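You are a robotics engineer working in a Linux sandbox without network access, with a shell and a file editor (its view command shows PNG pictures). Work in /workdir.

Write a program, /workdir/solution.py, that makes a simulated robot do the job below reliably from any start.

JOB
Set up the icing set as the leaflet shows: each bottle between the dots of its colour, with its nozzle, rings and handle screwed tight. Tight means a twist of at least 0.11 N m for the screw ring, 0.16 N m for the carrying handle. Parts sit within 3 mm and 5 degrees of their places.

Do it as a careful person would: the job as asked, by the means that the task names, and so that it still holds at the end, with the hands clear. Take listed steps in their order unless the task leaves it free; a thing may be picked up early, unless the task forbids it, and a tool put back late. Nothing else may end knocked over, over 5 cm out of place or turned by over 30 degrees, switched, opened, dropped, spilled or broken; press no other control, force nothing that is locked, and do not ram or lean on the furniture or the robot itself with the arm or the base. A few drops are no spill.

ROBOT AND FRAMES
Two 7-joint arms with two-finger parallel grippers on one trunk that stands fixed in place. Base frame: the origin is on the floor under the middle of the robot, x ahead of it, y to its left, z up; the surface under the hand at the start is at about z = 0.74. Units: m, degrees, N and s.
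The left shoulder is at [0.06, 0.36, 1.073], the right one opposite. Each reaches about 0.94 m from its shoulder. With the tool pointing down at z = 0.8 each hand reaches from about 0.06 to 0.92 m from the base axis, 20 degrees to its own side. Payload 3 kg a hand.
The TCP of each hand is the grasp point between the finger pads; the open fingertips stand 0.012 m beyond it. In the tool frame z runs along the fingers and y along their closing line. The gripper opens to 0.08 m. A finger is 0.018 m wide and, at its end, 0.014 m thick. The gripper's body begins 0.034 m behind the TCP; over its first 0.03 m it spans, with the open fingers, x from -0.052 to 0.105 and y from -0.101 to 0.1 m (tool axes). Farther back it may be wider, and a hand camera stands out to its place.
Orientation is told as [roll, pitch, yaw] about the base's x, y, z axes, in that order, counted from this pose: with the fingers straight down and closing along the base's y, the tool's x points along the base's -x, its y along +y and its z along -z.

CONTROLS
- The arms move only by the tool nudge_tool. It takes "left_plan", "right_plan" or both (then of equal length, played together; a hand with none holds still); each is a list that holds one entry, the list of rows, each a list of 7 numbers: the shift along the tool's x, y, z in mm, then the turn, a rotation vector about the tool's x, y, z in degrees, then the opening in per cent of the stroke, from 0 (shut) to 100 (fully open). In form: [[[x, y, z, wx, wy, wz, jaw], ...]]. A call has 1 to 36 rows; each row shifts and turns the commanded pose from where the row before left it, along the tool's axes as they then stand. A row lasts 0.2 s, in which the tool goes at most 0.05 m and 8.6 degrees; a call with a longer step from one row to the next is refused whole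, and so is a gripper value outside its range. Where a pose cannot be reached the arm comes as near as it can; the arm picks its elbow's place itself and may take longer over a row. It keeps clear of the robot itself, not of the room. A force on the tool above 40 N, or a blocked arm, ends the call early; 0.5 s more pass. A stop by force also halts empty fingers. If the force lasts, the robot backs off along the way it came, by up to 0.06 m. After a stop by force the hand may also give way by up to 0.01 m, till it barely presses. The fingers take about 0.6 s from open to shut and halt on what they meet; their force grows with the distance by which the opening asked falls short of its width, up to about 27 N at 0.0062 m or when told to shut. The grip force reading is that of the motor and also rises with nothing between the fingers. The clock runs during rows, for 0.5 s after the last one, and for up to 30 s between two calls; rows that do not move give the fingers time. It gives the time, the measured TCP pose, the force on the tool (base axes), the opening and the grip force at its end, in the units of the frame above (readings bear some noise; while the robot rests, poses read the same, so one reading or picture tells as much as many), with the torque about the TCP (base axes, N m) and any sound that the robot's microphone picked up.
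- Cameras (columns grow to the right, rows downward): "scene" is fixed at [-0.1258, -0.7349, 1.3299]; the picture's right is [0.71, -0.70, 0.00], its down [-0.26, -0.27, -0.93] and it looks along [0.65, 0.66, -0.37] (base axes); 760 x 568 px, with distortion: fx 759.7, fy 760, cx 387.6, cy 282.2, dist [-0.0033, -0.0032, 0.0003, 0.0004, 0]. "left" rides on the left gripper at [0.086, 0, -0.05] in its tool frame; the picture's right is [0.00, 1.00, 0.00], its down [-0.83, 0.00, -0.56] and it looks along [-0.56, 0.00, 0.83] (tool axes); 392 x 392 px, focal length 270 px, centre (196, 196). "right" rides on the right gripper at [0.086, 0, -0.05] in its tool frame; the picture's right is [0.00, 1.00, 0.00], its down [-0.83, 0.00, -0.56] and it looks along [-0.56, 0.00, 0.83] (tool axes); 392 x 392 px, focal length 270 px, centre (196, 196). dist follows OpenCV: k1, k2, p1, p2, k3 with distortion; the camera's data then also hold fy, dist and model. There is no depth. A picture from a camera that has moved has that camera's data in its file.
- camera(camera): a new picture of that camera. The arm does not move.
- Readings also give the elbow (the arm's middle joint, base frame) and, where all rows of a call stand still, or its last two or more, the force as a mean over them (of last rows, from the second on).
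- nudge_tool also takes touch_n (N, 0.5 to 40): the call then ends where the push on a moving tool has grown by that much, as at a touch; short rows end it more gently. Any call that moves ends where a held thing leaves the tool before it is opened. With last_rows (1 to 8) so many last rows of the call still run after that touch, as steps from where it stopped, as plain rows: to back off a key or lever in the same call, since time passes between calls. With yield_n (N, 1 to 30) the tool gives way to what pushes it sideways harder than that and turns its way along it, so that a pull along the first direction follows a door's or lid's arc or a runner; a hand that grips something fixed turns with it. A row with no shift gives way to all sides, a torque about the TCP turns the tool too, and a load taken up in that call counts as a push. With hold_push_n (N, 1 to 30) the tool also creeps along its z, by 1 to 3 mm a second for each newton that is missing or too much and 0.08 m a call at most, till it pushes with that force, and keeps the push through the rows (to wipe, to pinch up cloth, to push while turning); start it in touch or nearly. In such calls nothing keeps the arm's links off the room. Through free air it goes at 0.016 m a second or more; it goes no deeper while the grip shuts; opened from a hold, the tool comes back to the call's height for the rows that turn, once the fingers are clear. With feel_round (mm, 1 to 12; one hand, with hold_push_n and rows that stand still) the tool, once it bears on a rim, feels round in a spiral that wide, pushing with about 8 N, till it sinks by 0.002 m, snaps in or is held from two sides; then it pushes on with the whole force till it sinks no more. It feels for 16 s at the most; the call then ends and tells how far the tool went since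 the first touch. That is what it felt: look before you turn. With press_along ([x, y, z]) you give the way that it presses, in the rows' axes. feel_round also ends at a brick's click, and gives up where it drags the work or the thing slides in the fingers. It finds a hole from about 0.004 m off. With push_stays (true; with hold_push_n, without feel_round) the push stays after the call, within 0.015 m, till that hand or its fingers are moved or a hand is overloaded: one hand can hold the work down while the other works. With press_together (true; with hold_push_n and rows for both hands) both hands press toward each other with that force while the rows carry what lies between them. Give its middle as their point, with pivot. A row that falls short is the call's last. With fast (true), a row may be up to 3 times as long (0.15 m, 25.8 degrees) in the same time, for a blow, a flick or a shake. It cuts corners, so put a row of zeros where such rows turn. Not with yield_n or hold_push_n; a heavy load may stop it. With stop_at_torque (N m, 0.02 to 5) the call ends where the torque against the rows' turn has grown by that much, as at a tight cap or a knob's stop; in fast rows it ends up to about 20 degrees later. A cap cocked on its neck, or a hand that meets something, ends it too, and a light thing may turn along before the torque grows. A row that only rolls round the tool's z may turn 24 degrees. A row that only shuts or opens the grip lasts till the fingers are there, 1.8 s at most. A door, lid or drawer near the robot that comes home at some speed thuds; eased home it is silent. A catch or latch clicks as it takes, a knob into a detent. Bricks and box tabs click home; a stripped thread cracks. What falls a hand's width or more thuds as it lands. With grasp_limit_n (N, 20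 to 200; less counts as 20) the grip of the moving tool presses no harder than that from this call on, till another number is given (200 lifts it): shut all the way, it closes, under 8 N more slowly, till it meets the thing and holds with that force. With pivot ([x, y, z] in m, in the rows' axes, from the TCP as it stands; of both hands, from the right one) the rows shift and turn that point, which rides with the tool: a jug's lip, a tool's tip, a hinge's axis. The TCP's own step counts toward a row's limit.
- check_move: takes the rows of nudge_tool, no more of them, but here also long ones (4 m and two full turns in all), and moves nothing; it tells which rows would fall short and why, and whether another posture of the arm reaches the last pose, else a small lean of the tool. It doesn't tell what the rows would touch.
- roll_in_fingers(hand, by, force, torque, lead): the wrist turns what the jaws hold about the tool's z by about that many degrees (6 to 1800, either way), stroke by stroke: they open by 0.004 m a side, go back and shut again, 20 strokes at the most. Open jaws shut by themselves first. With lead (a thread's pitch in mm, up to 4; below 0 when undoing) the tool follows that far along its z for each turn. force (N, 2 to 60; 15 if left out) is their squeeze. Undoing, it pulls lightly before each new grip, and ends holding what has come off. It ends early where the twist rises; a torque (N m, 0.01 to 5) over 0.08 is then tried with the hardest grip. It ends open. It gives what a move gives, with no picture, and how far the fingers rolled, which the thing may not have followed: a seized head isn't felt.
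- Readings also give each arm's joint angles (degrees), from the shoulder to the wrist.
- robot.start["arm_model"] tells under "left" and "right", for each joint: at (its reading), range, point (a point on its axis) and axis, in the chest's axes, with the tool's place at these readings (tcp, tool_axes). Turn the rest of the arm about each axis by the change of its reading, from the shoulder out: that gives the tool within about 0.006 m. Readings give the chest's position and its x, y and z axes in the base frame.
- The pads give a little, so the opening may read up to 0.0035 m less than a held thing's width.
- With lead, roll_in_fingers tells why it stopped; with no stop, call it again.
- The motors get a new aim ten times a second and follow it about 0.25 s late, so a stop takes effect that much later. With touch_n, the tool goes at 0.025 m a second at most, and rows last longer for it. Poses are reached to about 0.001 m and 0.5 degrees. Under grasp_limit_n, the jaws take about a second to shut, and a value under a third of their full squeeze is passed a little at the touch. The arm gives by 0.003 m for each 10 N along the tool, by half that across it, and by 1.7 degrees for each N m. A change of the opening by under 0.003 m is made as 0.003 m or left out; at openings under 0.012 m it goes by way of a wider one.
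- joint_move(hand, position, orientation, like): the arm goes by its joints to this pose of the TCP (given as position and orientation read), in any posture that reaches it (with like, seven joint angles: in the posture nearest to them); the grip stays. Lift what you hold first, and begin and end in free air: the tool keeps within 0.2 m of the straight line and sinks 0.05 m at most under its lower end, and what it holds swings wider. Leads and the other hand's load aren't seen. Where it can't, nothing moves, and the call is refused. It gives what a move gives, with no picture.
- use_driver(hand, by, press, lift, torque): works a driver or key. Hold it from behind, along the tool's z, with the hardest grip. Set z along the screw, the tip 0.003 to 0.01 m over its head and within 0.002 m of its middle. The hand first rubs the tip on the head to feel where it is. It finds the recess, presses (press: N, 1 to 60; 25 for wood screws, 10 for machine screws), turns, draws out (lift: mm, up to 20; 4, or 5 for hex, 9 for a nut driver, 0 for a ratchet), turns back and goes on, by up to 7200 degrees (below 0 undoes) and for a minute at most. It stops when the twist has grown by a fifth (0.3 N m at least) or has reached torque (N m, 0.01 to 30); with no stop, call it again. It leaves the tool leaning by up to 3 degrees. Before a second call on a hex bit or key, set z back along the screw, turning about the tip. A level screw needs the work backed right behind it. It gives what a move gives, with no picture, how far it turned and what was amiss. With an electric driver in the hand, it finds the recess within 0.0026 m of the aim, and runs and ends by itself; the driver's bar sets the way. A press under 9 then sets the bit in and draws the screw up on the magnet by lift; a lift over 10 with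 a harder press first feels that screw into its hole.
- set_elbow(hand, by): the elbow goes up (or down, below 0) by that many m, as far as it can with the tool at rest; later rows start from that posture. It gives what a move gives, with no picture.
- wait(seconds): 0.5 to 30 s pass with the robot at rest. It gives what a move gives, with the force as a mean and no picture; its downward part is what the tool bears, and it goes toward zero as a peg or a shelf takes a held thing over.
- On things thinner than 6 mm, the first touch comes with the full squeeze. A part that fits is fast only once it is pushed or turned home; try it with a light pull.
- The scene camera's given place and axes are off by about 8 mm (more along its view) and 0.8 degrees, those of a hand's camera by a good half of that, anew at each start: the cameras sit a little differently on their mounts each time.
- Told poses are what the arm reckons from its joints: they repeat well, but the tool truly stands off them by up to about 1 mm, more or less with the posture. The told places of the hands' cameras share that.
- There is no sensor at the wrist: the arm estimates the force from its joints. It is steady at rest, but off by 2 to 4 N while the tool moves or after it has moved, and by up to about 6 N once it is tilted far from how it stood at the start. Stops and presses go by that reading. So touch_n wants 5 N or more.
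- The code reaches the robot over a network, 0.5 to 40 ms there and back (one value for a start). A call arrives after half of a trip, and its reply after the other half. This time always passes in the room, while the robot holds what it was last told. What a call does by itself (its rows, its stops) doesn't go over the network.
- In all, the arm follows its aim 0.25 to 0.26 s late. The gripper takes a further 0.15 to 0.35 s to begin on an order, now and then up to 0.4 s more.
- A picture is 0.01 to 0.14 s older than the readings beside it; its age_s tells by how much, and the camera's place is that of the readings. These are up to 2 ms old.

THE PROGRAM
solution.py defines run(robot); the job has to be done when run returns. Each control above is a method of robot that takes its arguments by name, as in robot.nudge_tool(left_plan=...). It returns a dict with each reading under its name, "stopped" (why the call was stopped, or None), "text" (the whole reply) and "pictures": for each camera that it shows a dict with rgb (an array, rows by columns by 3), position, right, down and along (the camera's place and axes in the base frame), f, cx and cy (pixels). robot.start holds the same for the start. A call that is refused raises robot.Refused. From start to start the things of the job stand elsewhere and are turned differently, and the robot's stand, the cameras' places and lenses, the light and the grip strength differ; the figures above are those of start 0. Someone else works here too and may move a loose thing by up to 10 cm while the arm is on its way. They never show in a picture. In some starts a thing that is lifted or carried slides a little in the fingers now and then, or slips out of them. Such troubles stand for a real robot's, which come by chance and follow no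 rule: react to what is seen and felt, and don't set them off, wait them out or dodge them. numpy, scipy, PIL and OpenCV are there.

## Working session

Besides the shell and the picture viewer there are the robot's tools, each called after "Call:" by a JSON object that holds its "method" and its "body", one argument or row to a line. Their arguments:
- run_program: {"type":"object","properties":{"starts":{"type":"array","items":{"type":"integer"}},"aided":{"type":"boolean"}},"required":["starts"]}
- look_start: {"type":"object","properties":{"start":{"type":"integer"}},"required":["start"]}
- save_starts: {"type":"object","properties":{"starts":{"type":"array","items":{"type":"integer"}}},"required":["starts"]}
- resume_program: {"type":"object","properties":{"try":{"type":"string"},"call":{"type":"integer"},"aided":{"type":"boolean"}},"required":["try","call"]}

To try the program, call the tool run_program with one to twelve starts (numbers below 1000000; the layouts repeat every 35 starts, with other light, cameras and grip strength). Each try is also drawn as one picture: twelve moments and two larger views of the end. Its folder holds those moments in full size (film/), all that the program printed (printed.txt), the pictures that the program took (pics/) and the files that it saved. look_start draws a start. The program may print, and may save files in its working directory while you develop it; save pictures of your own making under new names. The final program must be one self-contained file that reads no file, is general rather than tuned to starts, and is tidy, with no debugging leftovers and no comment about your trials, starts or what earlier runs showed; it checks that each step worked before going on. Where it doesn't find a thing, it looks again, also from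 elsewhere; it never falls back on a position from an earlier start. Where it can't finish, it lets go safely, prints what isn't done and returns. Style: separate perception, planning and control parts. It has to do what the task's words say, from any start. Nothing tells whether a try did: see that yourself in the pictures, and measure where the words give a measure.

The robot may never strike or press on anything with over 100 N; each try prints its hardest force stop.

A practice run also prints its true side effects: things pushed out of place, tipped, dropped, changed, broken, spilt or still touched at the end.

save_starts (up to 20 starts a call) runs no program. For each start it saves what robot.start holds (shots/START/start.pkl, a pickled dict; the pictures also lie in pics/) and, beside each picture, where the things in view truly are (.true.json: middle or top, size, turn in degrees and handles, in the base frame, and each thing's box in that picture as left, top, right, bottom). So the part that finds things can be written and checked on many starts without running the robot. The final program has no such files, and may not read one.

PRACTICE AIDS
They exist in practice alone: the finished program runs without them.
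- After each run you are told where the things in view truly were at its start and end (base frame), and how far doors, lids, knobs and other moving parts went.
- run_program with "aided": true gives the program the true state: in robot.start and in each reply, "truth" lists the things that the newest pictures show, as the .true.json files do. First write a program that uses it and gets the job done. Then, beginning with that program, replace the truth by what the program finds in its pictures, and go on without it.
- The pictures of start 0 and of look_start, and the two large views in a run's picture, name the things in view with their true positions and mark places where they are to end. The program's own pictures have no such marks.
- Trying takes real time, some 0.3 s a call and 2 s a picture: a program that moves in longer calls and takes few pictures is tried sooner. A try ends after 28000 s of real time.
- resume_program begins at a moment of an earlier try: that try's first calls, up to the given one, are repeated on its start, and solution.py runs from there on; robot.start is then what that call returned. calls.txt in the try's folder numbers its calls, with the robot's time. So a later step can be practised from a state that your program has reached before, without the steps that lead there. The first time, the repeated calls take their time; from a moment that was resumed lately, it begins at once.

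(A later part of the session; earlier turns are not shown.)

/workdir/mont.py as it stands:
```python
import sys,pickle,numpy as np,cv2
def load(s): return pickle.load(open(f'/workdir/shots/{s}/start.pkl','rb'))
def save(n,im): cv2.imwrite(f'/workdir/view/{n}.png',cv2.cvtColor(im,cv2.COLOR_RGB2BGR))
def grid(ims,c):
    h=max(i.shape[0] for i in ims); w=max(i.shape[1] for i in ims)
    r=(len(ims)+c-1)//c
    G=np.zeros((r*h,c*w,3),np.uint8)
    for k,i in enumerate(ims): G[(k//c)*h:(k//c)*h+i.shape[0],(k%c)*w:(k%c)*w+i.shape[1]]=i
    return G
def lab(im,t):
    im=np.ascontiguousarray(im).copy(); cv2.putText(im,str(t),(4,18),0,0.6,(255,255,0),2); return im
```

View /workdir/view/a.png

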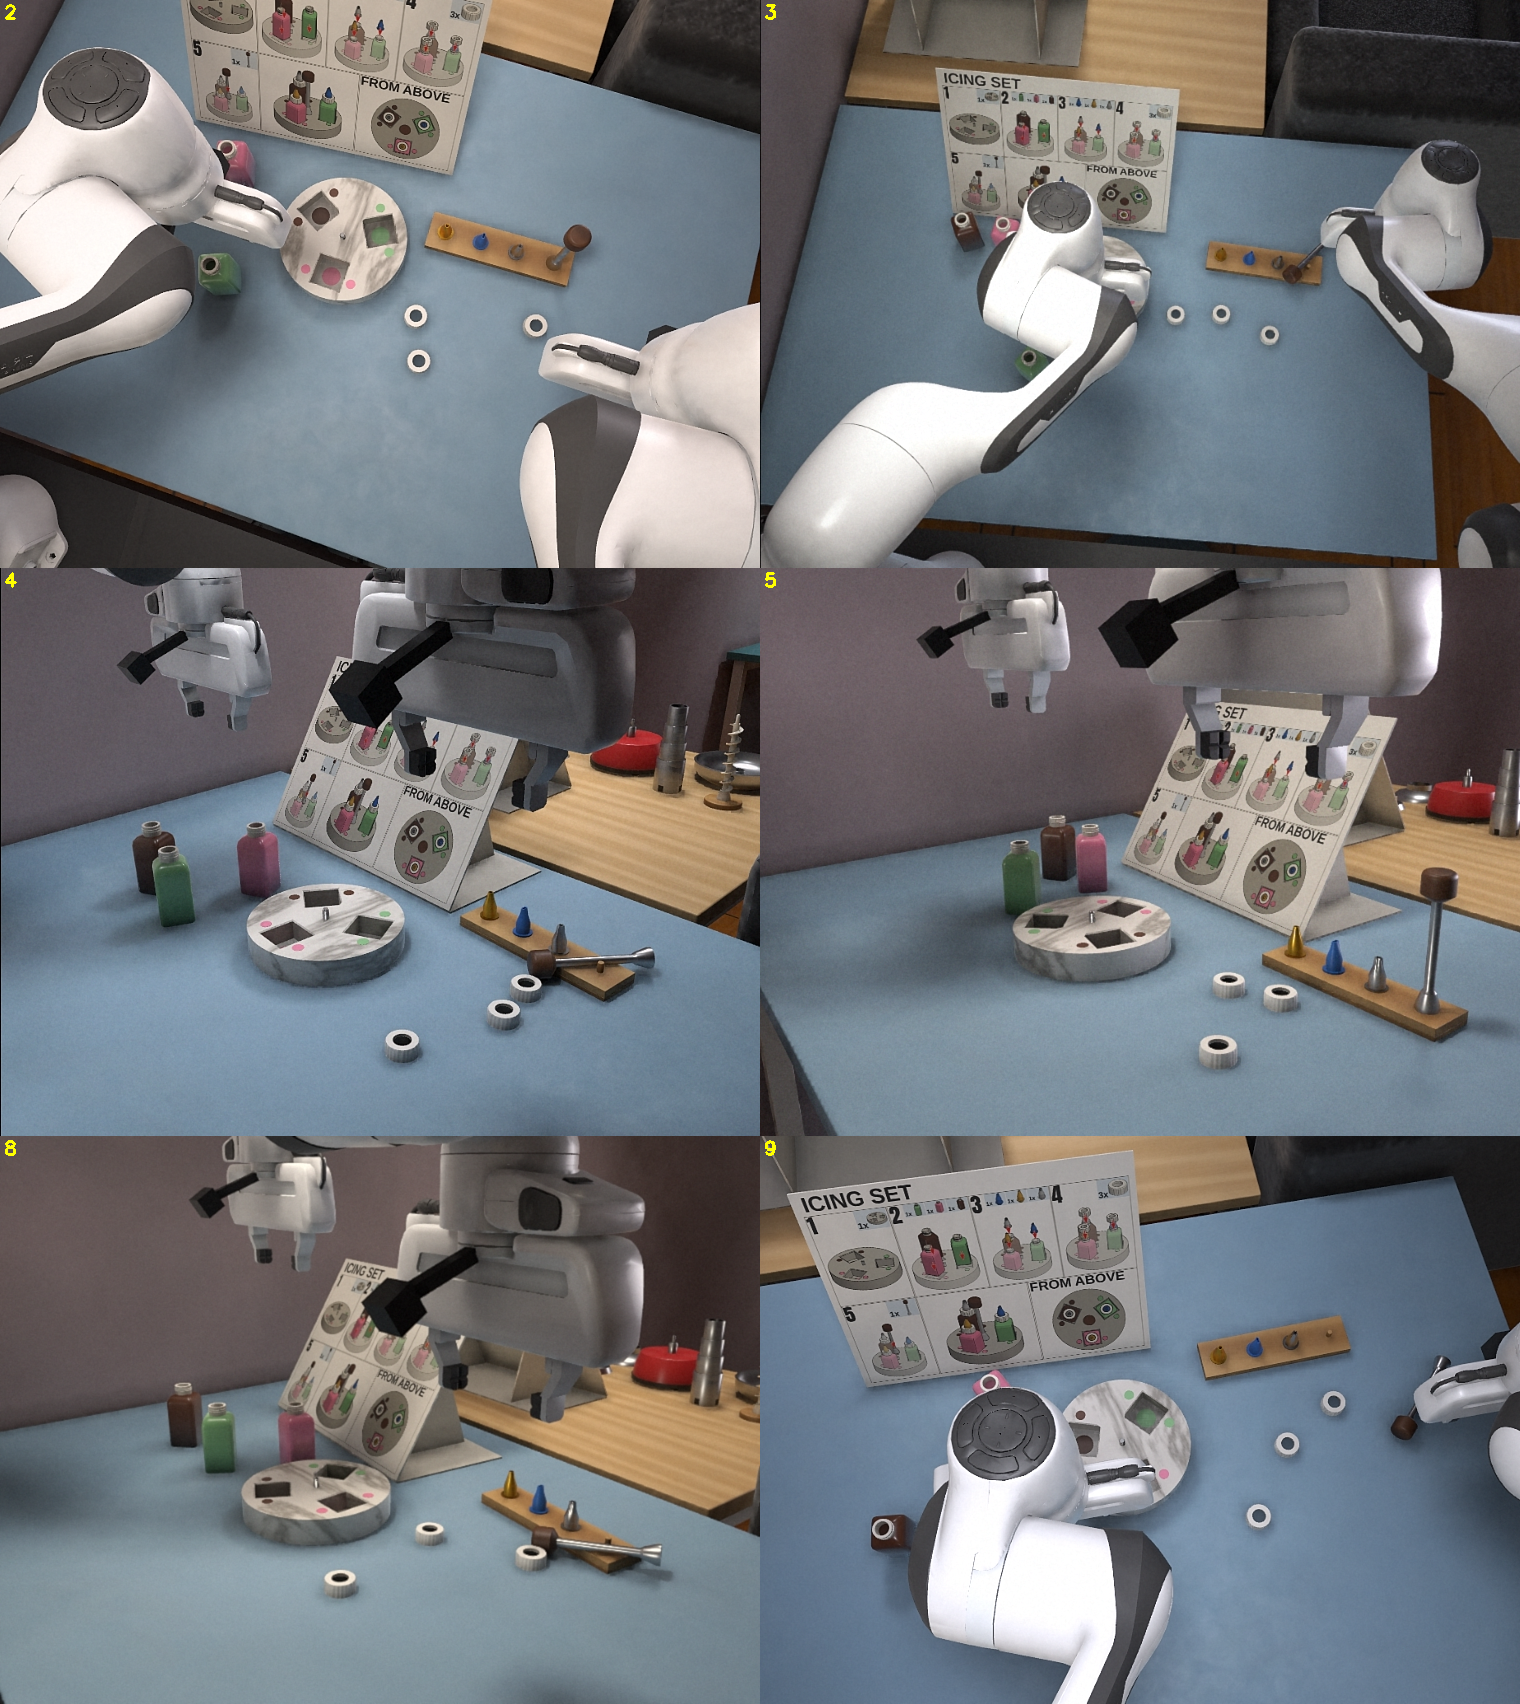

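View /workdir/view/b.png

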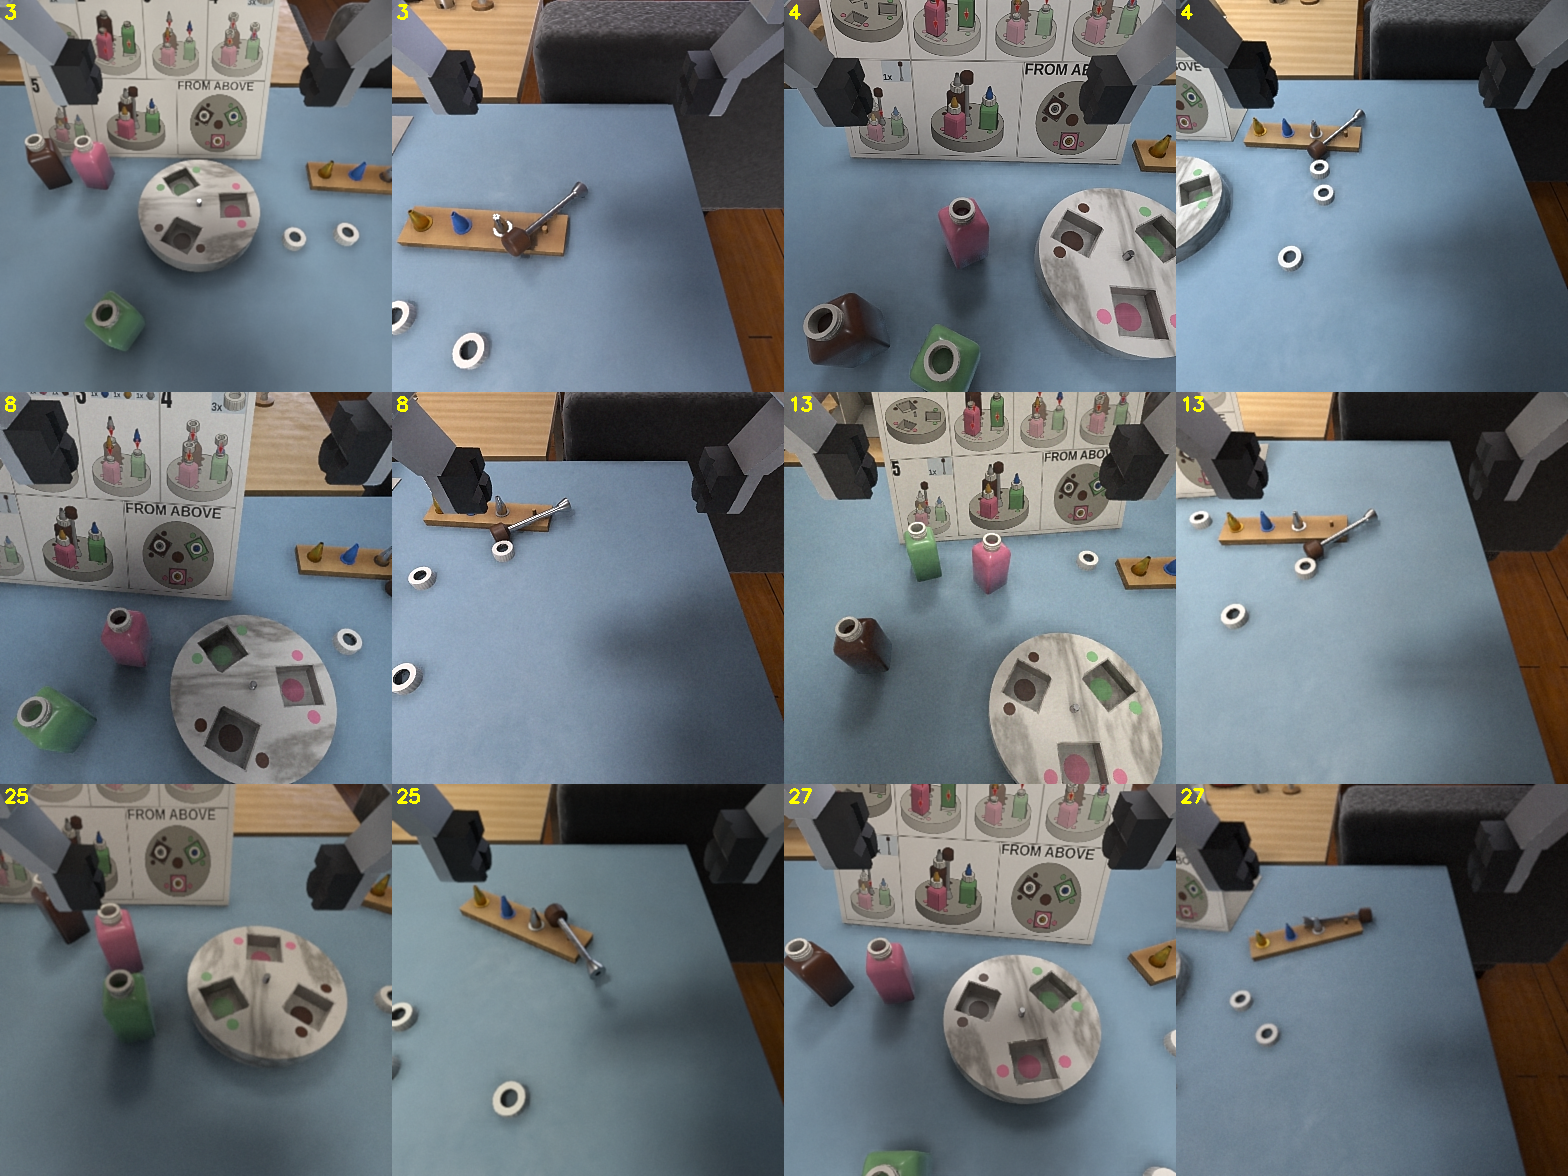

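```bash
cd /workdir; mkdir -p dev; cat > dev/base0.py <<'EOF'
import numpy as np, cv2, time, pickle
from scipy.spatial.transform import Rotation as Rot
R0=np.diag([-1.,1,-1])
def rpy2R(o): return Rot.from_euler('xyz',o,degrees=True).as_matrix()@R0
def down(yaw=0,pitch=0,roll=0): return rpy2R([roll,pitch,yaw])
class B:
    def __init__(s,robot):
        s.r=robot; s.last=robot.start; s.jaw={h:robot.start[h+'_opening']/0.08*100 for h in('left','right')}
        for h in s.jaw: s.jaw[h]=100. if s.jaw[h]>98 else 0.
        s.truth=robot.start.get('truth')
    def pose(s,h): return np.array(s.last[h+'_position']),rpy2R(s.last[h+'_orientation'])
    def call(s,name,**k):
        t=time.time()
        r=getattr(s.r,name)(**k)
        if 'left_position' in r: s.last=r
        if r.get('truth'): s.truth=r['truth']
        s.dt=time.time()-t
        return r
    def rows(s,h,p1,R1,step=0.04,ang=7,jaw=None):
        p,R=s.pose(h); p1=np.array(p1,float)
        if R1 is None: R1=R
        w=Rot.from_matrix(R.T@R1).as_rotvec()
        n=max(1,int(np.ceil(max(np.linalg.norm(p1-p)/step,np.degrees(np.linalg.norm(w))/ang))))
        out=[]
        for i in range(n):
            Ri=R@Rot.from_rotvec(w*i/n).as_matrix()
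            out.append([*(Ri.T@(p1-p)/n*1000),*np.degrees(w/n),s.jaw[h]])
        return [[float(x) for x in r] for r in out]
    def move(s,h,p,R=None,step=0.04,ang=7,**k):
        rows=s.rows(h,p,R,step,ang)
        for i in range(0,len(rows),36):
            r=s.call('nudge_tool',**{h+'_plan':[rows[i:i+36]]},**k)
            if r['stopped']: break
        q,Q=s.pose(h)
        print(h,'move',np.round(p,4),'err',np.round((q-p)*1000,1),'ang',None if R is None else np.round(np.degrees(Rot.from_matrix(Q@R.T).as_rotvec()),1),'F',r[h+'_wrist_force'],'stop',r['stopped'],'pics',list(r.get('pictures',{})),'t',r['time'],'dt%.1f'%s.dt)
        return r
    def grip(s,h,pct,n=4,**k):
        s.jaw[h]=float(pct)
        r=s.call('nudge_tool',**{h+'_plan':[[[0,0,0,0,0,0,float(pct)]]*n]},**k)
        print(h,'grip',pct,'open',r[h+'_opening'],'gf',r[h+'_grasp_force'],'F',r[h+'_wrist_force'],r['stopped'])
        return r
    def pic(s,c,name=None):
        r=s.call('camera',camera=c); p=r['pictures'][c]
        if name: pickle.dump(dict(p,truth=r.get('truth'),state={k:v for k,v in s.last.items() if k not in('pictures','truth')}),open(name+'.pkl','wb'))
        return p
    def thing(s,n,i=0): return [t for t in s.truth if n in t['name']][i]
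    def look(s,h,target,dist,yaw=0,elev=56):
        R=down(yaw,56-elev if False else 0)
        R=Rot.from_euler('z',yaw,degrees=True).as_matrix()@Rot.from_euler('y',elev-56,degrees=True).as_matrix()@R0
        al=R@np.array([-.5618,0,.8272]); cam=np.array(target)-al*dist
        return cam-R@np.array([.086,0,-.05]),R
EOF
cat dev/base0.py > solution.py; cat >> solution.py <<'EOF'
def run(robot):
    b=B(robot)
    print(robot.start.keys()); print(robot.start['truth'])
    T={t['name']:np.array(t['centre']) for t in b.truth} if isinstance(b.truth,list) else None
    print(T)
    lf=T['icing set leaflet']
    r=b.move('left',*b.look('left',lf+[-.03,0,0],0.42,elev=30))
    print(r['text']); print(r.keys())
    t=time.time(); b.pic('left','leaf'); print(time.time()-t)
    for i,(dy,dz) in enumerate([(.1,.06),(-.1,.06)]):
        b.move('left',*b.look('left',lf+[0,dy,dz],0.22,elev=40)); b.pic('left','leaf%d'%i)
    for i,(dy,dz) in enumerate([(-.13,-.06),(0,-.06)]):
        b.move('left',*b.look('left',lf+[-.05,dy,dz],0.22,elev=45)); b.pic('left','leafb%d'%i)
    c=T['marble caddy']
    b.move('left',*b.look('left',c,0.25,elev=80)); b.pic('left','caddy')
    b.move('left',*b.look('left',c,0.20,elev=56)); b.pic('left','caddy2')
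    c=T['green icing bottle']
    b.move('left',[.45,.4,1.0],down())
    b.move('left',*b.look('left',c+[0,0,.04],0.14,elev=56)); b.pic('left','bottle')
    b.move('left',[.35,.5,1.05],down())
    for n in ['gold round nozzle','blue leaf nozzle']:
        b.move('right',*b.look('right',T[n],0.14,elev=56)); b.pic('right',n[:4])
    b.move('right',[.55,-.1,1.0],down())
    b.move('right',*b.look('right',T['screw ring'],0.14,elev=56)); b.pic('right','ring')
EOF
```

```text
(no output)
```

Call:
{"method": "run_program", "body": {
  "starts": [1],
  "aided": true
}}

```text
start 1: the program ran to its end; ended at 24 s after 25 calls; force stops 0; side effects: none; picture: runs/004_start1/film.png
truly, at the start (base frame, m): marble caddy middle [0.567, 0.215, 0.764], turned 95.0 degrees; chocolate icing bottle middle [0.51, 0.466, 0.789], turned -53.0 degrees; silver star nozzle middle [0.676, -0.076, 0.767], turned -91.0 degrees; pink icing bottle middle [0.672, 0.405, 0.789], turned -69.0 degrees; gold round nozzle middle [0.678, 0.034, 0.767], turned -91.0 degrees; green icing bottle middle [0.501, 0.382, 0.789], turned -125.0 degrees; blue leaf nozzle middle [0.677, -0.021, 0.767], turned -91.0 degrees; screw ring middle [0.569, 0.071, 0.747], turned -71.0 degrees; screw ring middle [0.475, -0.018, 0.747], turned -88.0 degrees; screw ring middle [0.596, -0.037, 0.747], turned -70.0 degrees; carrying handle middle [0.675, -0.134, 0.824], turned -91.0 degrees; nozzle rack middle [0.676, -0.051, 0.753], turned -91.0 degrees; icing set leaflet middle [0.843, 0.301, 0.873], turned -83.0 degrees
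truly, at the end (base frame, m): marble caddy middle [0.567, 0.215, 0.764], turned 95.0 degrees; chocolate icing bottle middle [0.51, 0.466, 0.789], turned -53.0 degrees; silver star nozzle middle [0.676, -0.076, 0.767], turned -91.0 degrees; pink icing bottle middle [0.672, 0.405, 0.789], turned -69.0 degrees; gold round nozzle middle [0.678, 0.034, 0.767], turned -91.0 degrees; green icing bottle middle [0.501, 0.382, 0.789], turned -125.0 degrees; blue leaf nozzle middle [0.677, -0.021, 0.767], turned -91.0 degrees; screw ring middle [0.569, 0.071, 0.747], turned -71.0 degrees; screw ring middle [0.475, -0.018, 0.747], turned -88.0 degrees; screw ring middle [0.596, -0.037, 0.747], turned -70.0 degrees; nozzle rack middle [0.676, -0.051, 0.753], turned -91.0 degrees; icing set leaflet middle [0.843, 0.301, 0.873], turned -83.0 degrees
right_orientation: [0.0, 0.0, 0.0]
right_wrist_force: [-0.1, -0.8, -0.9]
right_ft_torque: [0.0, 0.01, 0.11]
right_opening: 0.0801
right_grasp_force: 0.0
right_joint angles: [6.9, -2.3, 4.7, 120.3, 0.2, 62.0, 11.6]
right_elbow: [0.1281, -0.3449, 1.3918]
left joints allow a turn about the tool's z of: [260.0, -150.0]
chest position: [-0.0002, -0.0001, 1.0729]
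chest axes: [[1.0, 0.0, 0.0001], [0.0, 1.0, 0.0], [-0.0001, 0.0, 1.0]]
dict_keys(['stopped', 'text', 'time', 'left_position', 'left_orientation', 'left_wrist_force', 'left_ft_torque', 'left_opening', 'left_grasp_force', 'left_joint angles', 'left_elbow', 'right_position', 'right_orientation', 'right_wrist_force', 'right_ft_torque', 'right_opening', 'right_grasp_force', 'right_joint angles', 'right_elbow', "left joints allow a turn about the tool's z of", 'chest position', 'chest axes', 'truth', 'pictures'])
0.8949811458587646
left move [0.7705 0.401  1.0495] err [0.  0.5 0.1] ang [-0.3  0.  -0.2] F [-0.6, -2.6, 0.6] stop None pics [] t 3.3 dt1.9
left move [0.7705 0.201  1.0495] err [ 0.6  0.8 -1.7] ang [ 0.4 -0.2  0.5] F [-0.4, -0.1, 0.1] stop None pics [] t 5.1 dt1.9
left move [0.7309 0.171  0.9354] err [-0.1 -0.9  1.3] ang [-0.2 -0.3 -0.1] F [0.8, -0.8, -0.4] stop None pics [] t 6.5 dt1.5
left move [0.7309 0.301  0.9354] err [-0.4 -0.6 -0.8] ang [-0.1  0.2 -0.2] F [-0.8, -1.2, 1.0] stop None pics [] t 7.9 dt1.1
left move [0.581  0.215  0.9294] err [0.8 0.3 0.7] ang [0.2 0.  0. ] F [0.7, 0.7, 0.8] stop None pics [] t 9.5 dt1.5
left move [0.5406 0.215  0.8794] err [-0.8 -0.7 -0.1] ang [0.1 0.2 0.4] F [2.2, -0.9, -0.1] stop None pics [] t 10.8 dt1.2
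left move [0.45 0.4  1.  ] err [ 0.9  0.6 -1.4] ang [-0.3 -0.2 -0.2] F [0.7, -3.5, -0.5] stop None pics [] t 12.6 dt1.7
left move [0.5083 0.382  0.8948] err [-0.2  1.1  0.7] ang [ 0.3  0.2 -0. ] F [1.3, -0.3, -0.6] stop None pics [] t 14.0 dt1.2
left move [0.35 0.5  1.05] err [ 0.3  0.3 -0.8] ang [-0.3 -0.4 -0.3] F [1.5, -1.1, -0.8] stop None pics [] t 15.9 dt1.8
right move [0.6853 0.034  0.8328] err [ 0.6 -0.8  1.8] ang [ 0.   0.  -0.1] F [-0.8, 1.1, 0.5] stop None pics [] t 19.2 dt4.1
right move [ 0.6843 -0.021   0.8328] err [ 0.8 -0.5  0.3] ang [ 0.1 -0.1 -0.1] F [0.7, 2.6, 0.3] stop None pics [] t 20.4 dt1.5
right move [ 0.55 -0.1   1.  ] err [ 0.2  0.3 -0.6] ang [ 0.1 -0.2 -0.1] F [2.7, 1.8, 1.1] stop None pics [] t 22.1 dt2.5
right move [ 0.6033 -0.037   0.8128] err [-2.1 -0.3 -0.2] ang [-0.1  0.4  0.4] F [-1.7, 0.1, 0.8] stop None pics [] t 24.0 dt3.2
```

```bash
cd /workdir; ls runs/004_start1 runs/004_start1/pics; head -c 3500 runs/004_start1/printed.txt | tail -c 1500; cat runs/004_start1/calls.txt | head; python -c "
from mont import *
L=lambda n: cv2.resize(pickle.load(open(f'runs/004_start1/{n}.pkl','rb'))['rgb'][::-1,::-1],None,fx=1.5,fy=1.5,interpolation=cv2.INTER_CUBIC)
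save('a',grid([L(n) for n in ['leaf','leaf0','leaf1','leafb0','leafb1','caddy']],3))
save('b',grid([L(n) for n in ['caddy2','bottle','gold','blue','ring']],3))
"
```

```text
runs/004_start1:
blue.pkl
bottle.pkl
caddy.pkl
caddy2.pkl
calls.txt
film
film.png
gold.pkl
leaf.pkl
leaf0.pkl
leaf1.pkl
leafb0.pkl
leafb1.pkl
pics
printed.txt
ring.pkl
solution.py

runs/004_start1/pics:
000_left.json
000_left.png
000_right.json
000_right.png
000_scene.json
000_scene.png
002_left.json
002_left.png
004_left.json
004_left.png
007_left.json
007_left.png
009_left.json
009_left.png
011_left.json
011_left.png
013_left.json
013_left.png
016_left.json
016_left.png
019_left.json
019_left.png
023_right.json
023_right.png
025_right.json
025_right.png
029_right.json
029_right.png
oot_top_z': [0.754, 0.894]}, {'name': 'nozzle rack', 'centre': [0.676, -0.051, 0.753], 'size': [0.22, 0.056, 0.026], 'yaw': -91.0, 'tilt': 0, 'foot_top_z': [0.74, 0.766]}, {'name': 'icing set leaflet', 'centre': [0.843, 0.301, 0.873], 'size': [0.42, 0.193, 0.265], 'yaw': -83.0, 'tilt': 0, 'foot_top_z': [0.74, 1.005]}]
{'marble caddy': array([0.567, 0.215, 0.764]), 'chocolate icing bottle': array([0.51 , 0.466, 0.789]), 'silver star nozzle': array([ 0.676, -0.076,  0.767]), 'pink icing bottle': array([0.672, 0.405, 0.789]), 'gold round nozzle': array([0.678, 0.034, 0.767]), 'green icing bottle': array([0.501, 0.382, 0.789]), 'blue leaf nozzle': array([ 0.677, -0.021,  0.767]), 'screw ring': array([ 0.596, -0.037,  0.747]), 'carrying handle': array([ 0.675, -0.134,  0.824]), 'nozzle rack': array([ 0.676, -0.051,  0.753]), 'icing set leaflet': array([0.843, 0.301, 0.873])}
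left move [0.5478 0.301  1.0746] err [-0.   0.4  0.5] ang [ 0.   0.1 -0.1] F [-0.1, -0.9, 0.5] stop None pics [] t 1.4 dt1.4
time: 1.4
left_position: [0.5478, 0.3014, 1.0751]
left_orientation: [0.0, -25.9, -0.1]
left_wrist_force: [-0.1, -0.9, 0.5]
left_ft_torque: [-0.04, 0.13, 0.02]
left_opening: 0.0801
left_grasp_force: 0.1
left_joint angles: [3.9, -19.8, 3.2, 148.3, -4.6, 25.8, 10.8]
left_elbow: [0.03, 0.3571, 1.3981]
right_position: [0.584, -0.2509, 1.0779]
right_orientation: [0.0, 0.0, 0.0]
right_wrist_force: [-0.1, -0.8, -0.9]
right_ft_torque: [0.0, 0.01, 0.11]
right_opening: 0.0801
right_grasp_force: 0.01 1.4 s nudge_tool
2 1.4 s camera
3 3.3 s nudge_tool
4 3.4 s camera
5 5.1 s nudge_tool
6 5.2 s camera
7 6.5 s nudge_tool
8 6.5 s camera
9 7.9 s nudge_tool
10 7.9 s camera
```

View /workdir/view/a.png

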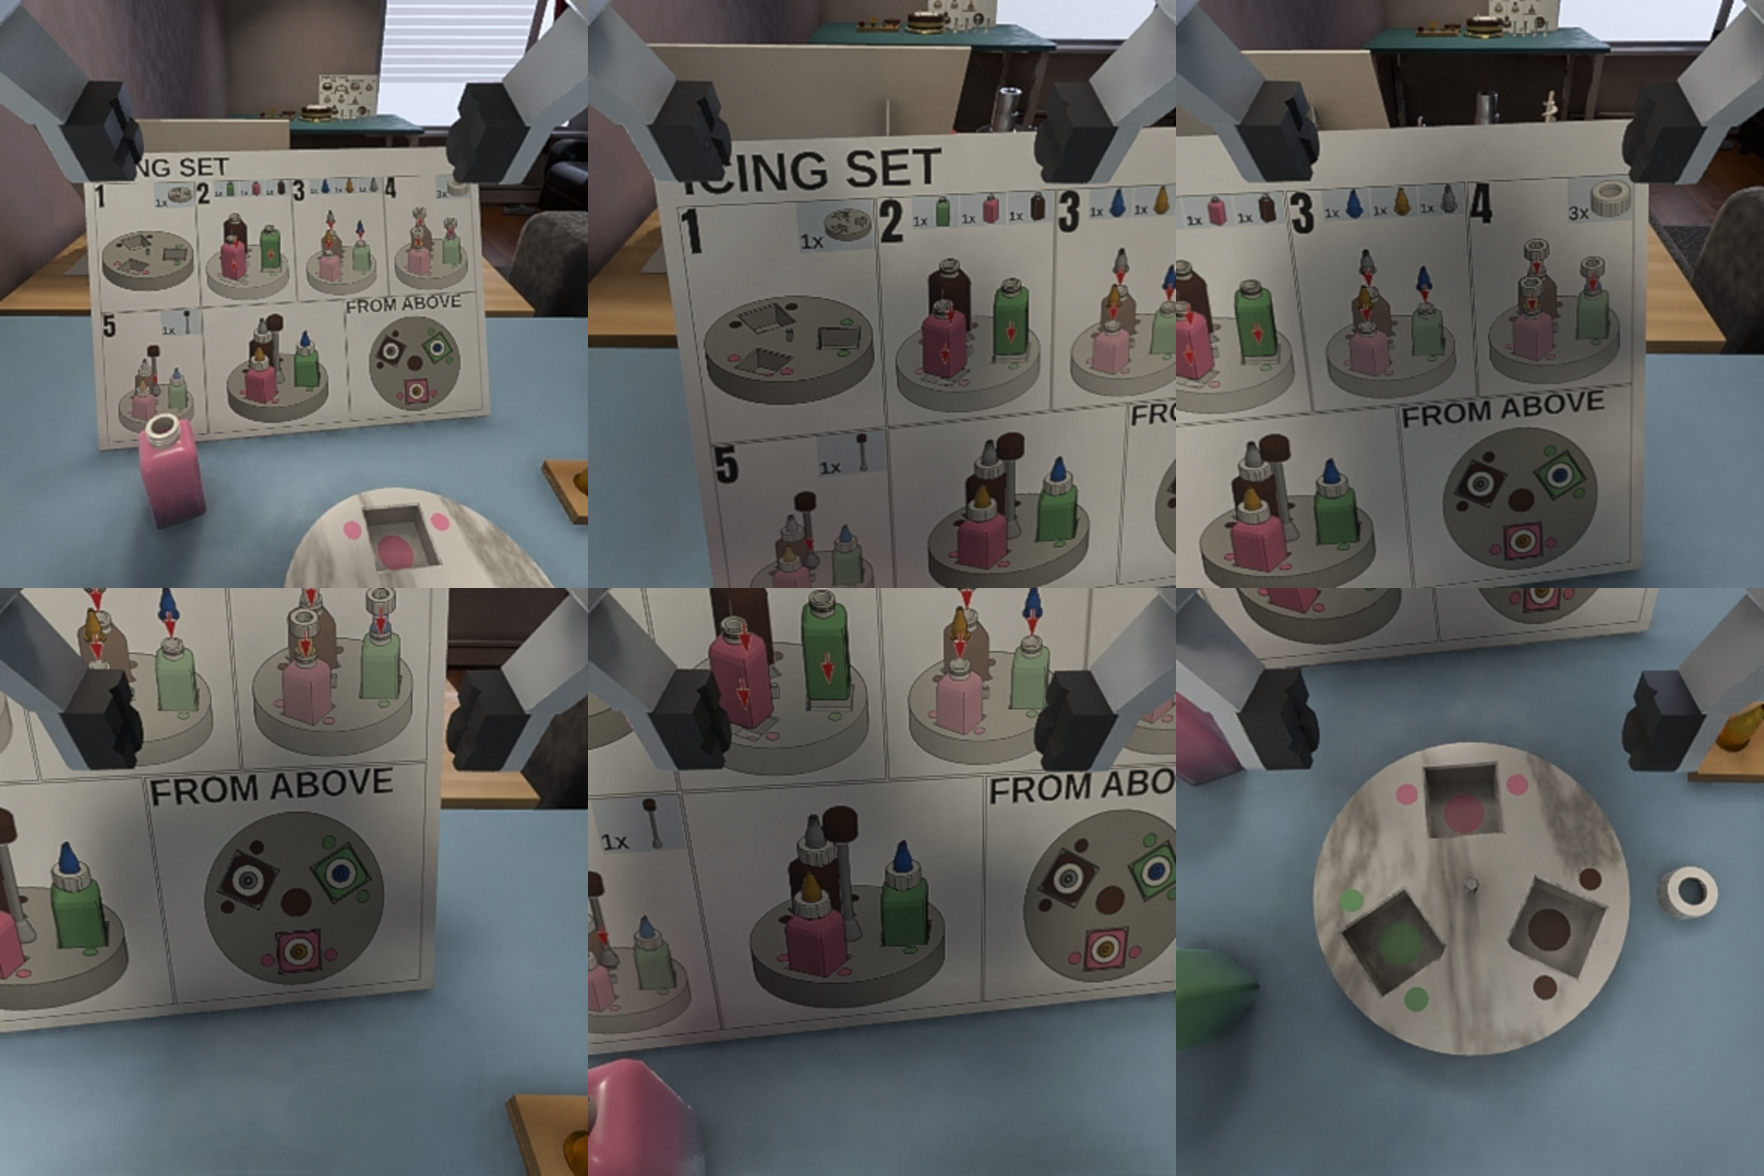

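View /workdir/view/b.png

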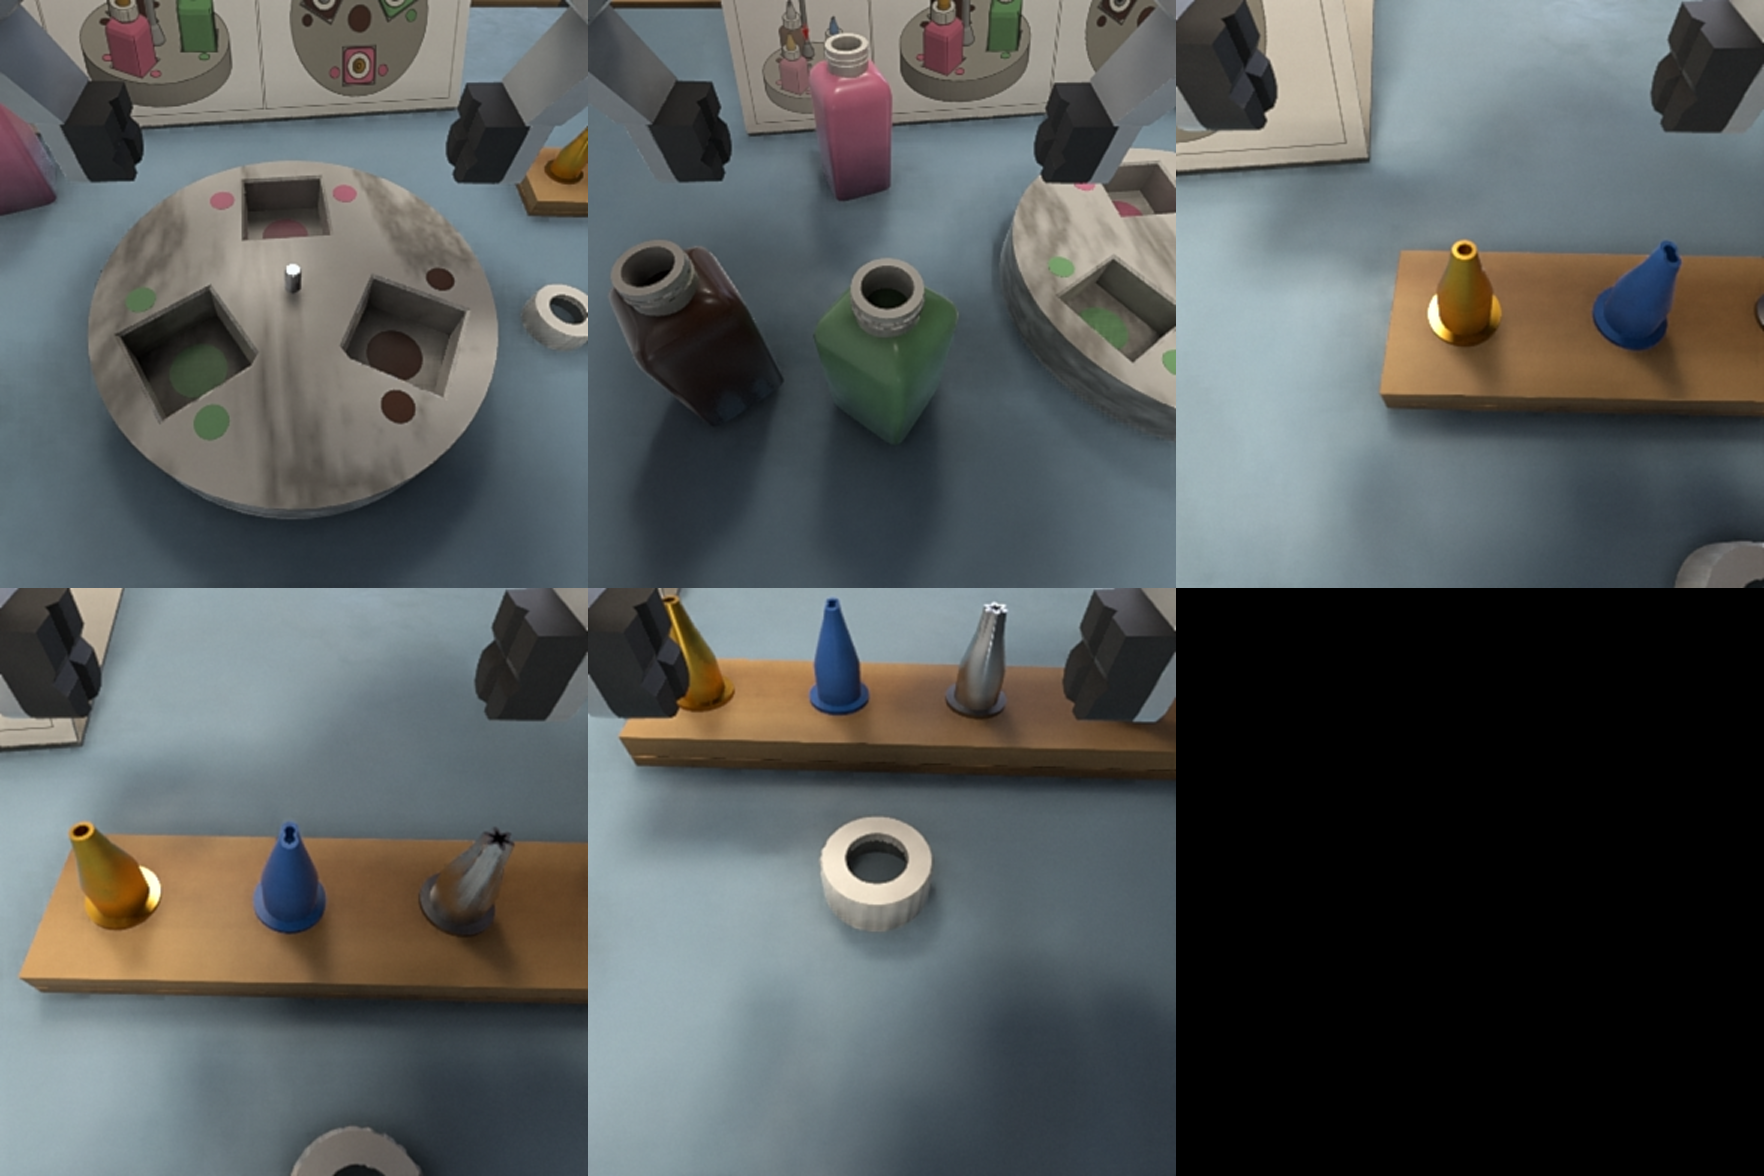

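View /workdir/runs/004_start1/film.png

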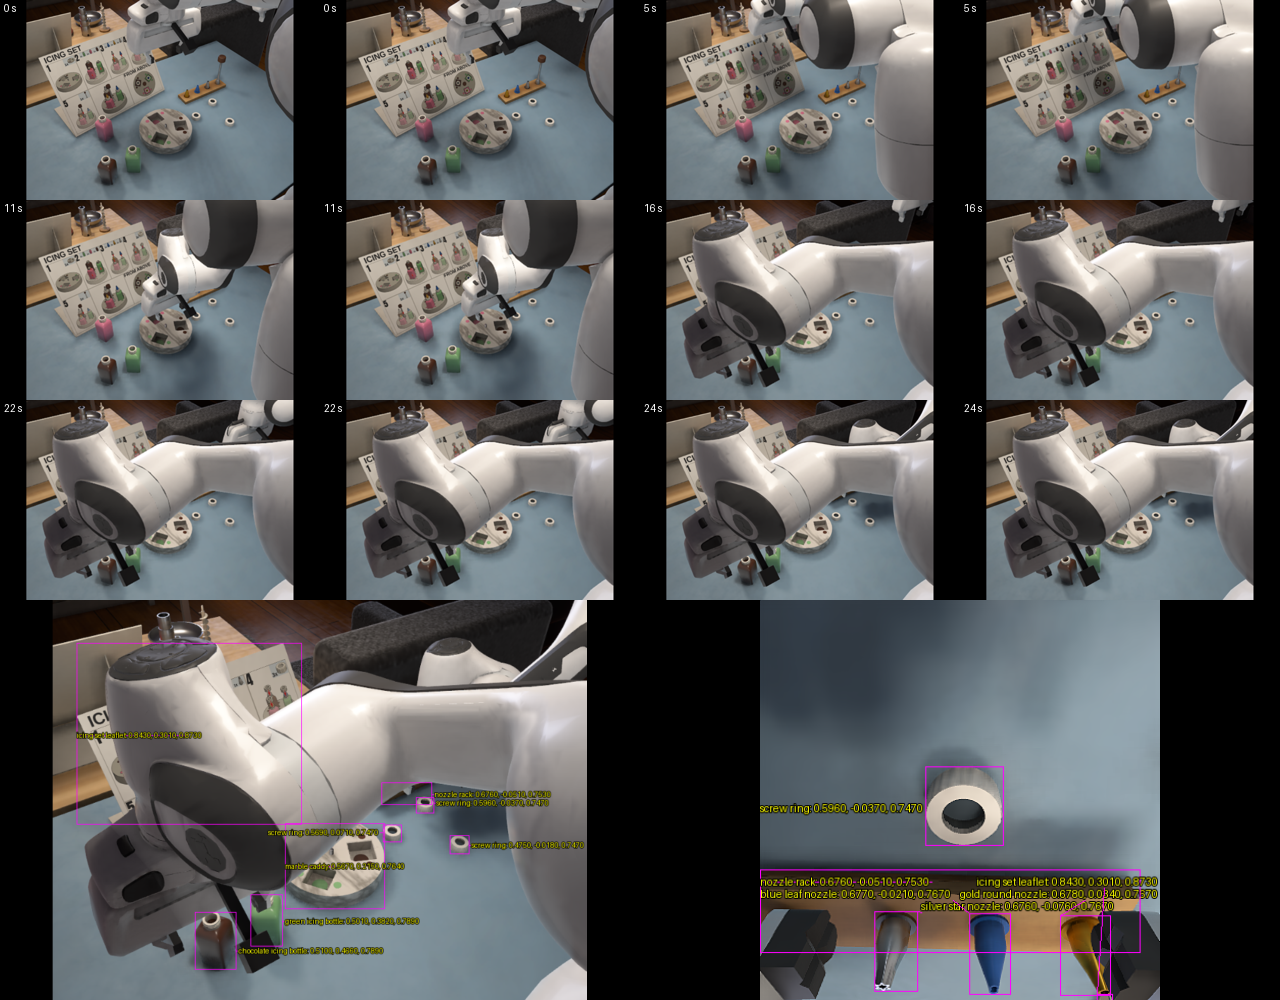

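```bash
cd /workdir; cat > dev/a1.py <<'EOF'
import sys; sys.path.insert(0,'/workdir'); sys.path.insert(0,'/workdir/dev')
from mont import *; from base0 import *
import json
for s in range(35):
    d=load(s); o=[]
    for h in('left','right'):
        p=d['pictures'][h]; R=rpy2R(d[h+'_orientation']); t=np.array(d[h+'_position'])
        o.append(f"{np.round(R.T@(p['position']-t)*1000).astype(int)} {np.round(R.T@p['along'],2)} f{p['f']} {[k for k in p if k in('dist','fy')]}")
    if s<14: print(s,*o)
SH={'L':np.array([.06,.36]),'R':np.array([.06,-.36])}
for s in range(35):
    T=json.load(open(f'shots/{s}/pics/000_scene.true.json'))['things']
    g=lambda n:[t for t in T if n in t['name']]
    c=g('caddy')[0]; cc=np.array(c['centre'][:2])
    o=''
    for n,a in(('gold',-95),('blue',25),('silver',145)):
        a=np.radians(c['yaw']+a+5); pk=cc+0.056*np.array([np.cos(a),np.sin(a)])
        p=np.array(g(n)[0]['centre'][:2]); D=lambda x,h:np.linalg.norm(x-SH[h])
        best=min(max(D(p,h),D(pk,h)) for h in SH)
        o+=f" {n} L{D(p,'L'):.2f} R{D(p,'R'):.2f}/{D(pk,'R'):.2f}{'*' if best>.79 else ' '}{'!' if min(D(p,'L'),D(p,'R'))>.79 else ' '}"
    p=np.array(g('handle')[0]['centre'][:2])
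    o+=f" handle{'(lie)' if g('handle')[0]['tilt'] else '     '} L{D(p,'L'):.2f} R{D(p,'R'):.2f}/{D(cc,'R'):.2f} rings L"+' '.join('%.2f'%D(np.array(r['centre'][:2]),'L') for r in g('ring'))
    print('%2d'%s,o)
EOF
python dev/a1.py
```

```text
0 [ 87   0 -51] [-0.56  0.    0.83] f269.5 [] [ 86   0 -51] [-0.56  0.    0.83] f269.5 []
1 [ 86   0 -51] [-0.56 -0.    0.83] f269.5 [] [ 86   0 -51] [-0.56 -0.    0.83] f269.5 []
2 [ 86   0 -52] [-0.56 -0.    0.83] f269.5 [] [ 86   0 -51] [-0.56 -0.    0.83] f269.5 []
3 [ 85   0 -52] [-0.56  0.    0.83] f269.5 [] [ 86   0 -51] [-0.56  0.    0.83] f269.5 []
4 [ 86   1 -52] [-0.56 -0.    0.83] f269.5 [] [ 87   0 -51] [-0.56 -0.    0.83] f269.5 []
5 [ 87   0 -52] [-0.56 -0.    0.83] f269.5 [] [ 86   0 -51] [-0.56 -0.    0.83] f269.5 []
6 [ 87   0 -51] [-0.56  0.    0.83] f269.5 [] [ 86   0 -51] [-0.56  0.    0.83] f269.5 []
7 [ 86  -1 -52] [-0.56  0.    0.83] f269.5 [] [ 86   0 -51] [-0.56  0.    0.83] f269.5 []
8 [ 87   0 -52] [-0.56 -0.    0.83] f269.5 [] [ 86  -1 -51] [-0.56 -0.    0.83] f269.5 []
9 [ 87   0 -52] [-0.56 -0.    0.83] f269.5 [] [ 86   0 -51] [-0.56 -0.    0.83] f269.5 []
10 [ 86   0 -51] [-0.56 -0.    0.83] f269.5 [] [ 86   0 -51] [-0.56 -0.    0.83] f269.5 []
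11 [ 86   0 -52] [-0.56 -0.    0.83] f269.5 [] [ 87   0 -51] [-0.56 -0.    0.83] f269.5 []
12 [ 86   1 -52] [-0.56  0.    0.83] f269.5 [] [ 86   0 -51] [-0.56  0.    0.83] f269.5 []
13 [ 86   0 -52] [-0.56  0.    0.83] f269.5 [] [ 87   0 -51] [-0.56  0.    0.83] f269.5 []
 0  gold L0.73 R0.80/0.76   blue L0.75 R0.77/0.76   silver L0.78 R0.75/0.84   handle(lie) L0.76 R0.67/0.79 rings L0.61 0.53 0.68
 1  gold L0.70 R0.73/0.81   blue L0.73 R0.70/0.78   silver L0.75 R0.68/0.71   handle      L0.79 R0.66/0.77 rings L0.59 0.56 0.67
 2  gold L0.75 R0.66/0.63   blue L0.79 R0.64/0.67   silver L0.83 R0.62/0.73   handle      L0.87 R0.61/0.68 rings L0.62 0.65 0.80
 3  gold L0.77 R0.71/0.73   blue L0.80 R0.68/0.82*  silver L0.83 R0.66/0.75   handle(lie) L0.88 R0.66/0.77 rings L0.62 0.68 0.72
 4  gold L0.82 R0.80/0.67*! blue L0.84 R0.78/0.70   silver L0.87 R0.75/0.77   handle(lie) L0.89 R0.74/0.71 rings L0.67 0.78 0.81
 5  gold L0.85 R0.77/0.79   blue L0.88 R0.76/0.73   silver L0.91 R0.74/0.69   handle      L0.95 R0.73/0.73 rings L0.76 0.81 0.75
 6  gold L0.81 R0.74/0.78   blue L0.83 R0.70/0.73   silver L0.84 R0.67/0.68   handle      L0.86 R0.64/0.73 rings L0.56 0.64 0.75
 7  gold L0.81 R0.73/0.78   blue L0.84 R0.72/0.76   silver L0.88 R0.71/0.68   handle      L0.92 R0.70/0.74 rings L0.65 0.73 0.84
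 8  gold L0.83 R0.81/0.67*! blue L0.86 R0.79/0.76   silver L0.88 R0.77/0.68   handle(lie) L0.89 R0.73/0.70 rings L0.62 0.71 0.82
 9  gold L0.79 R0.73/0.68   blue L0.82 R0.72/0.73   silver L0.86 R0.70/0.77   handle(lie) L0.89 R0.56/0.73 rings L0.60 0.72 0.81
10  gold L0.83 R0.81/0.78*! blue L0.85 R0.78/0.87*  silver L0.88 R0.77/0.79*  handle      L0.92 R0.75/0.81 rings L0.73 0.76 0.81
11  gold L0.78 R0.83/0.78   blue L0.80 R0.81/0.69*! silver L0.83 R0.79/0.75*! handle      L0.86 R0.77/0.74 rings L0.68 0.60 0.74
12  gold L0.71 R0.74/0.74   blue L0.73 R0.70/0.75   silver L0.75 R0.67/0.82   handle      L0.78 R0.64/0.77 rings L0.48 0.61 0.66
13  gold L0.82 R0.75/0.61   blue L0.85 R0.74/0.64   silver L0.88 R0.72/0.71   handle(lie) L0.92 R0.69/0.65 rings L0.81 0.71 0.83
14  gold L0.73 R0.71/0.62   blue L0.76 R0.69/0.72   silver L0.79 R0.67/0.65   handle      L0.83 R0.65/0.66 rings L0.61 0.70 0.79
15  gold L0.86 R0.78/0.78   blue L0.90 R0.77/0.87*  silver L0.94 R0.77/0.79   handle      L0.98 R0.77/0.81 rings L0.76 0.72 0.74
16  gold L0.87 R0.77/0.63   blue L0.91 R0.78/0.63   silver L0.96 R0.79/0.71   handle      L1.01 R0.80/0.66 rings L0.76 0.79 0.89
17  gold L0.79 R0.87/0.78   blue L0.81 R0.84/0.87*! silver L0.83 R0.82/0.79*! handle      L0.86 R0.80/0.82 rings L0.64 0.68 0.77
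18  gold L0.74 R0.65/0.67   blue L0.78 R0.64/0.71   silver L0.82 R0.63/0.76   handle(lie) L0.88 R0.61/0.71 rings L0.53 0.58 0.79
19  gold L0.74 R0.77/0.72   blue L0.76 R0.74/0.81   silver L0.78 R0.70/0.74   handle      L0.80 R0.67/0.75 rings L0.50 0.59 0.69
20  gold L0.87 R0.80/0.74*! blue L0.92 R0.80/0.77*! silver L0.96 R0.80/0.83*! handle(lie) L1.02 R0.80/0.78 rings L0.59 0.69 0.86
21  gold L0.80 R0.80/0.78*! blue L0.83 R0.78/0.86*  silver L0.86 R0.76/0.78   handle      L0.89 R0.75/0.80 rings L0.65 0.63 0.70
22  gold L0.81 R0.78/0.61   blue L0.82 R0.75/0.71   silver L0.84 R0.71/0.65   handle      L0.86 R0.68/0.66 rings L0.69 0.66 0.73
23  gold L0.76 R0.69/0.71   blue L0.79 R0.67/0.72   silver L0.83 R0.65/0.80*  handle      L0.87 R0.64/0.74 rings L0.66 0.63 0.70
24  gold L0.80 R0.85/0.71*! blue L0.80 R0.81/0.75*! silver L0.81 R0.78/0.80*  handle      L0.83 R0.74/0.75 rings L0.63 0.63 0.65
25  gold L0.85 R0.84/0.84*! blue L0.85 R0.79/0.82*! silver L0.86 R0.75/0.74   handle(lie) L0.85 R0.69/0.80 rings L0.64 0.59 0.66
26  gold L0.82 R0.81/0.82*! blue L0.84 R0.78/0.86*  silver L0.86 R0.75/0.92*  handle(lie) L0.89 R0.71/0.86 rings L0.72 0.73 0.80
27  gold L0.85 R0.80/0.77*! blue L0.89 R0.80/0.82*! silver L0.93 R0.80/0.87*! handle(lie) L0.97 R0.82/0.82 rings L0.57 0.72 0.73
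28  gold L0.93 R0.80/0.77*! blue L0.97 R0.79/0.68   silver L1.00 R0.78/0.77   handle      L1.04 R0.78/0.74 rings L0.80 0.77 0.91
29  gold L0.77 R0.71/0.68   blue L0.80 R0.69/0.66   silver L0.82 R0.66/0.59   handle      L0.86 R0.64/0.64 rings L0.67 0.67 0.77
30  gold L0.80 R0.74/0.62   blue L0.82 R0.71/0.64   silver L0.85 R0.68/0.71   handle      L0.87 R0.65/0.65 rings L0.64 0.69 0.70
31  gold L0.85 R0.77/0.81*  blue L0.88 R0.75/0.73   silver L0.91 R0.74/0.81*  handle      L0.95 R0.73/0.78 rings L0.68 0.78 0.74
32  gold L0.74 R0.71/0.74   blue L0.79 R0.71/0.65   silver L0.84 R0.72/0.72   handle      L0.89 R0.73/0.70 rings L0.45 0.64 0.60
33  gold L0.89 R0.79/0.75*! blue L0.90 R0.75/0.65   silver L0.91 R0.72/0.70   handle      L0.92 R0.69/0.70 rings L0.69 0.69 0.77
34  gold L0.70 R0.84/0.79   blue L0.73 R0.81/0.69   silver L0.76 R0.79/0.75   handle      L0.79 R0.77/0.74 rings L0.64 0.56 0.74
```

```bash
cd /workdir; python -c "
from mont import *
save('a',grid([lab(cv2.resize(load(s)['pictures']['left']['rgb'][::-1,::-1],(260,260),interpolation=cv2.INTER_AREA),s) for s in range(35)],7))
save('b',grid([lab(cv2.resize(load(s)['pictures']['right']['rgb'][::-1,::-1],(260,260),interpolation=cv2.INTER_AREA),s) for s in range(35)],7))
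"
```

```text
(no output)
```

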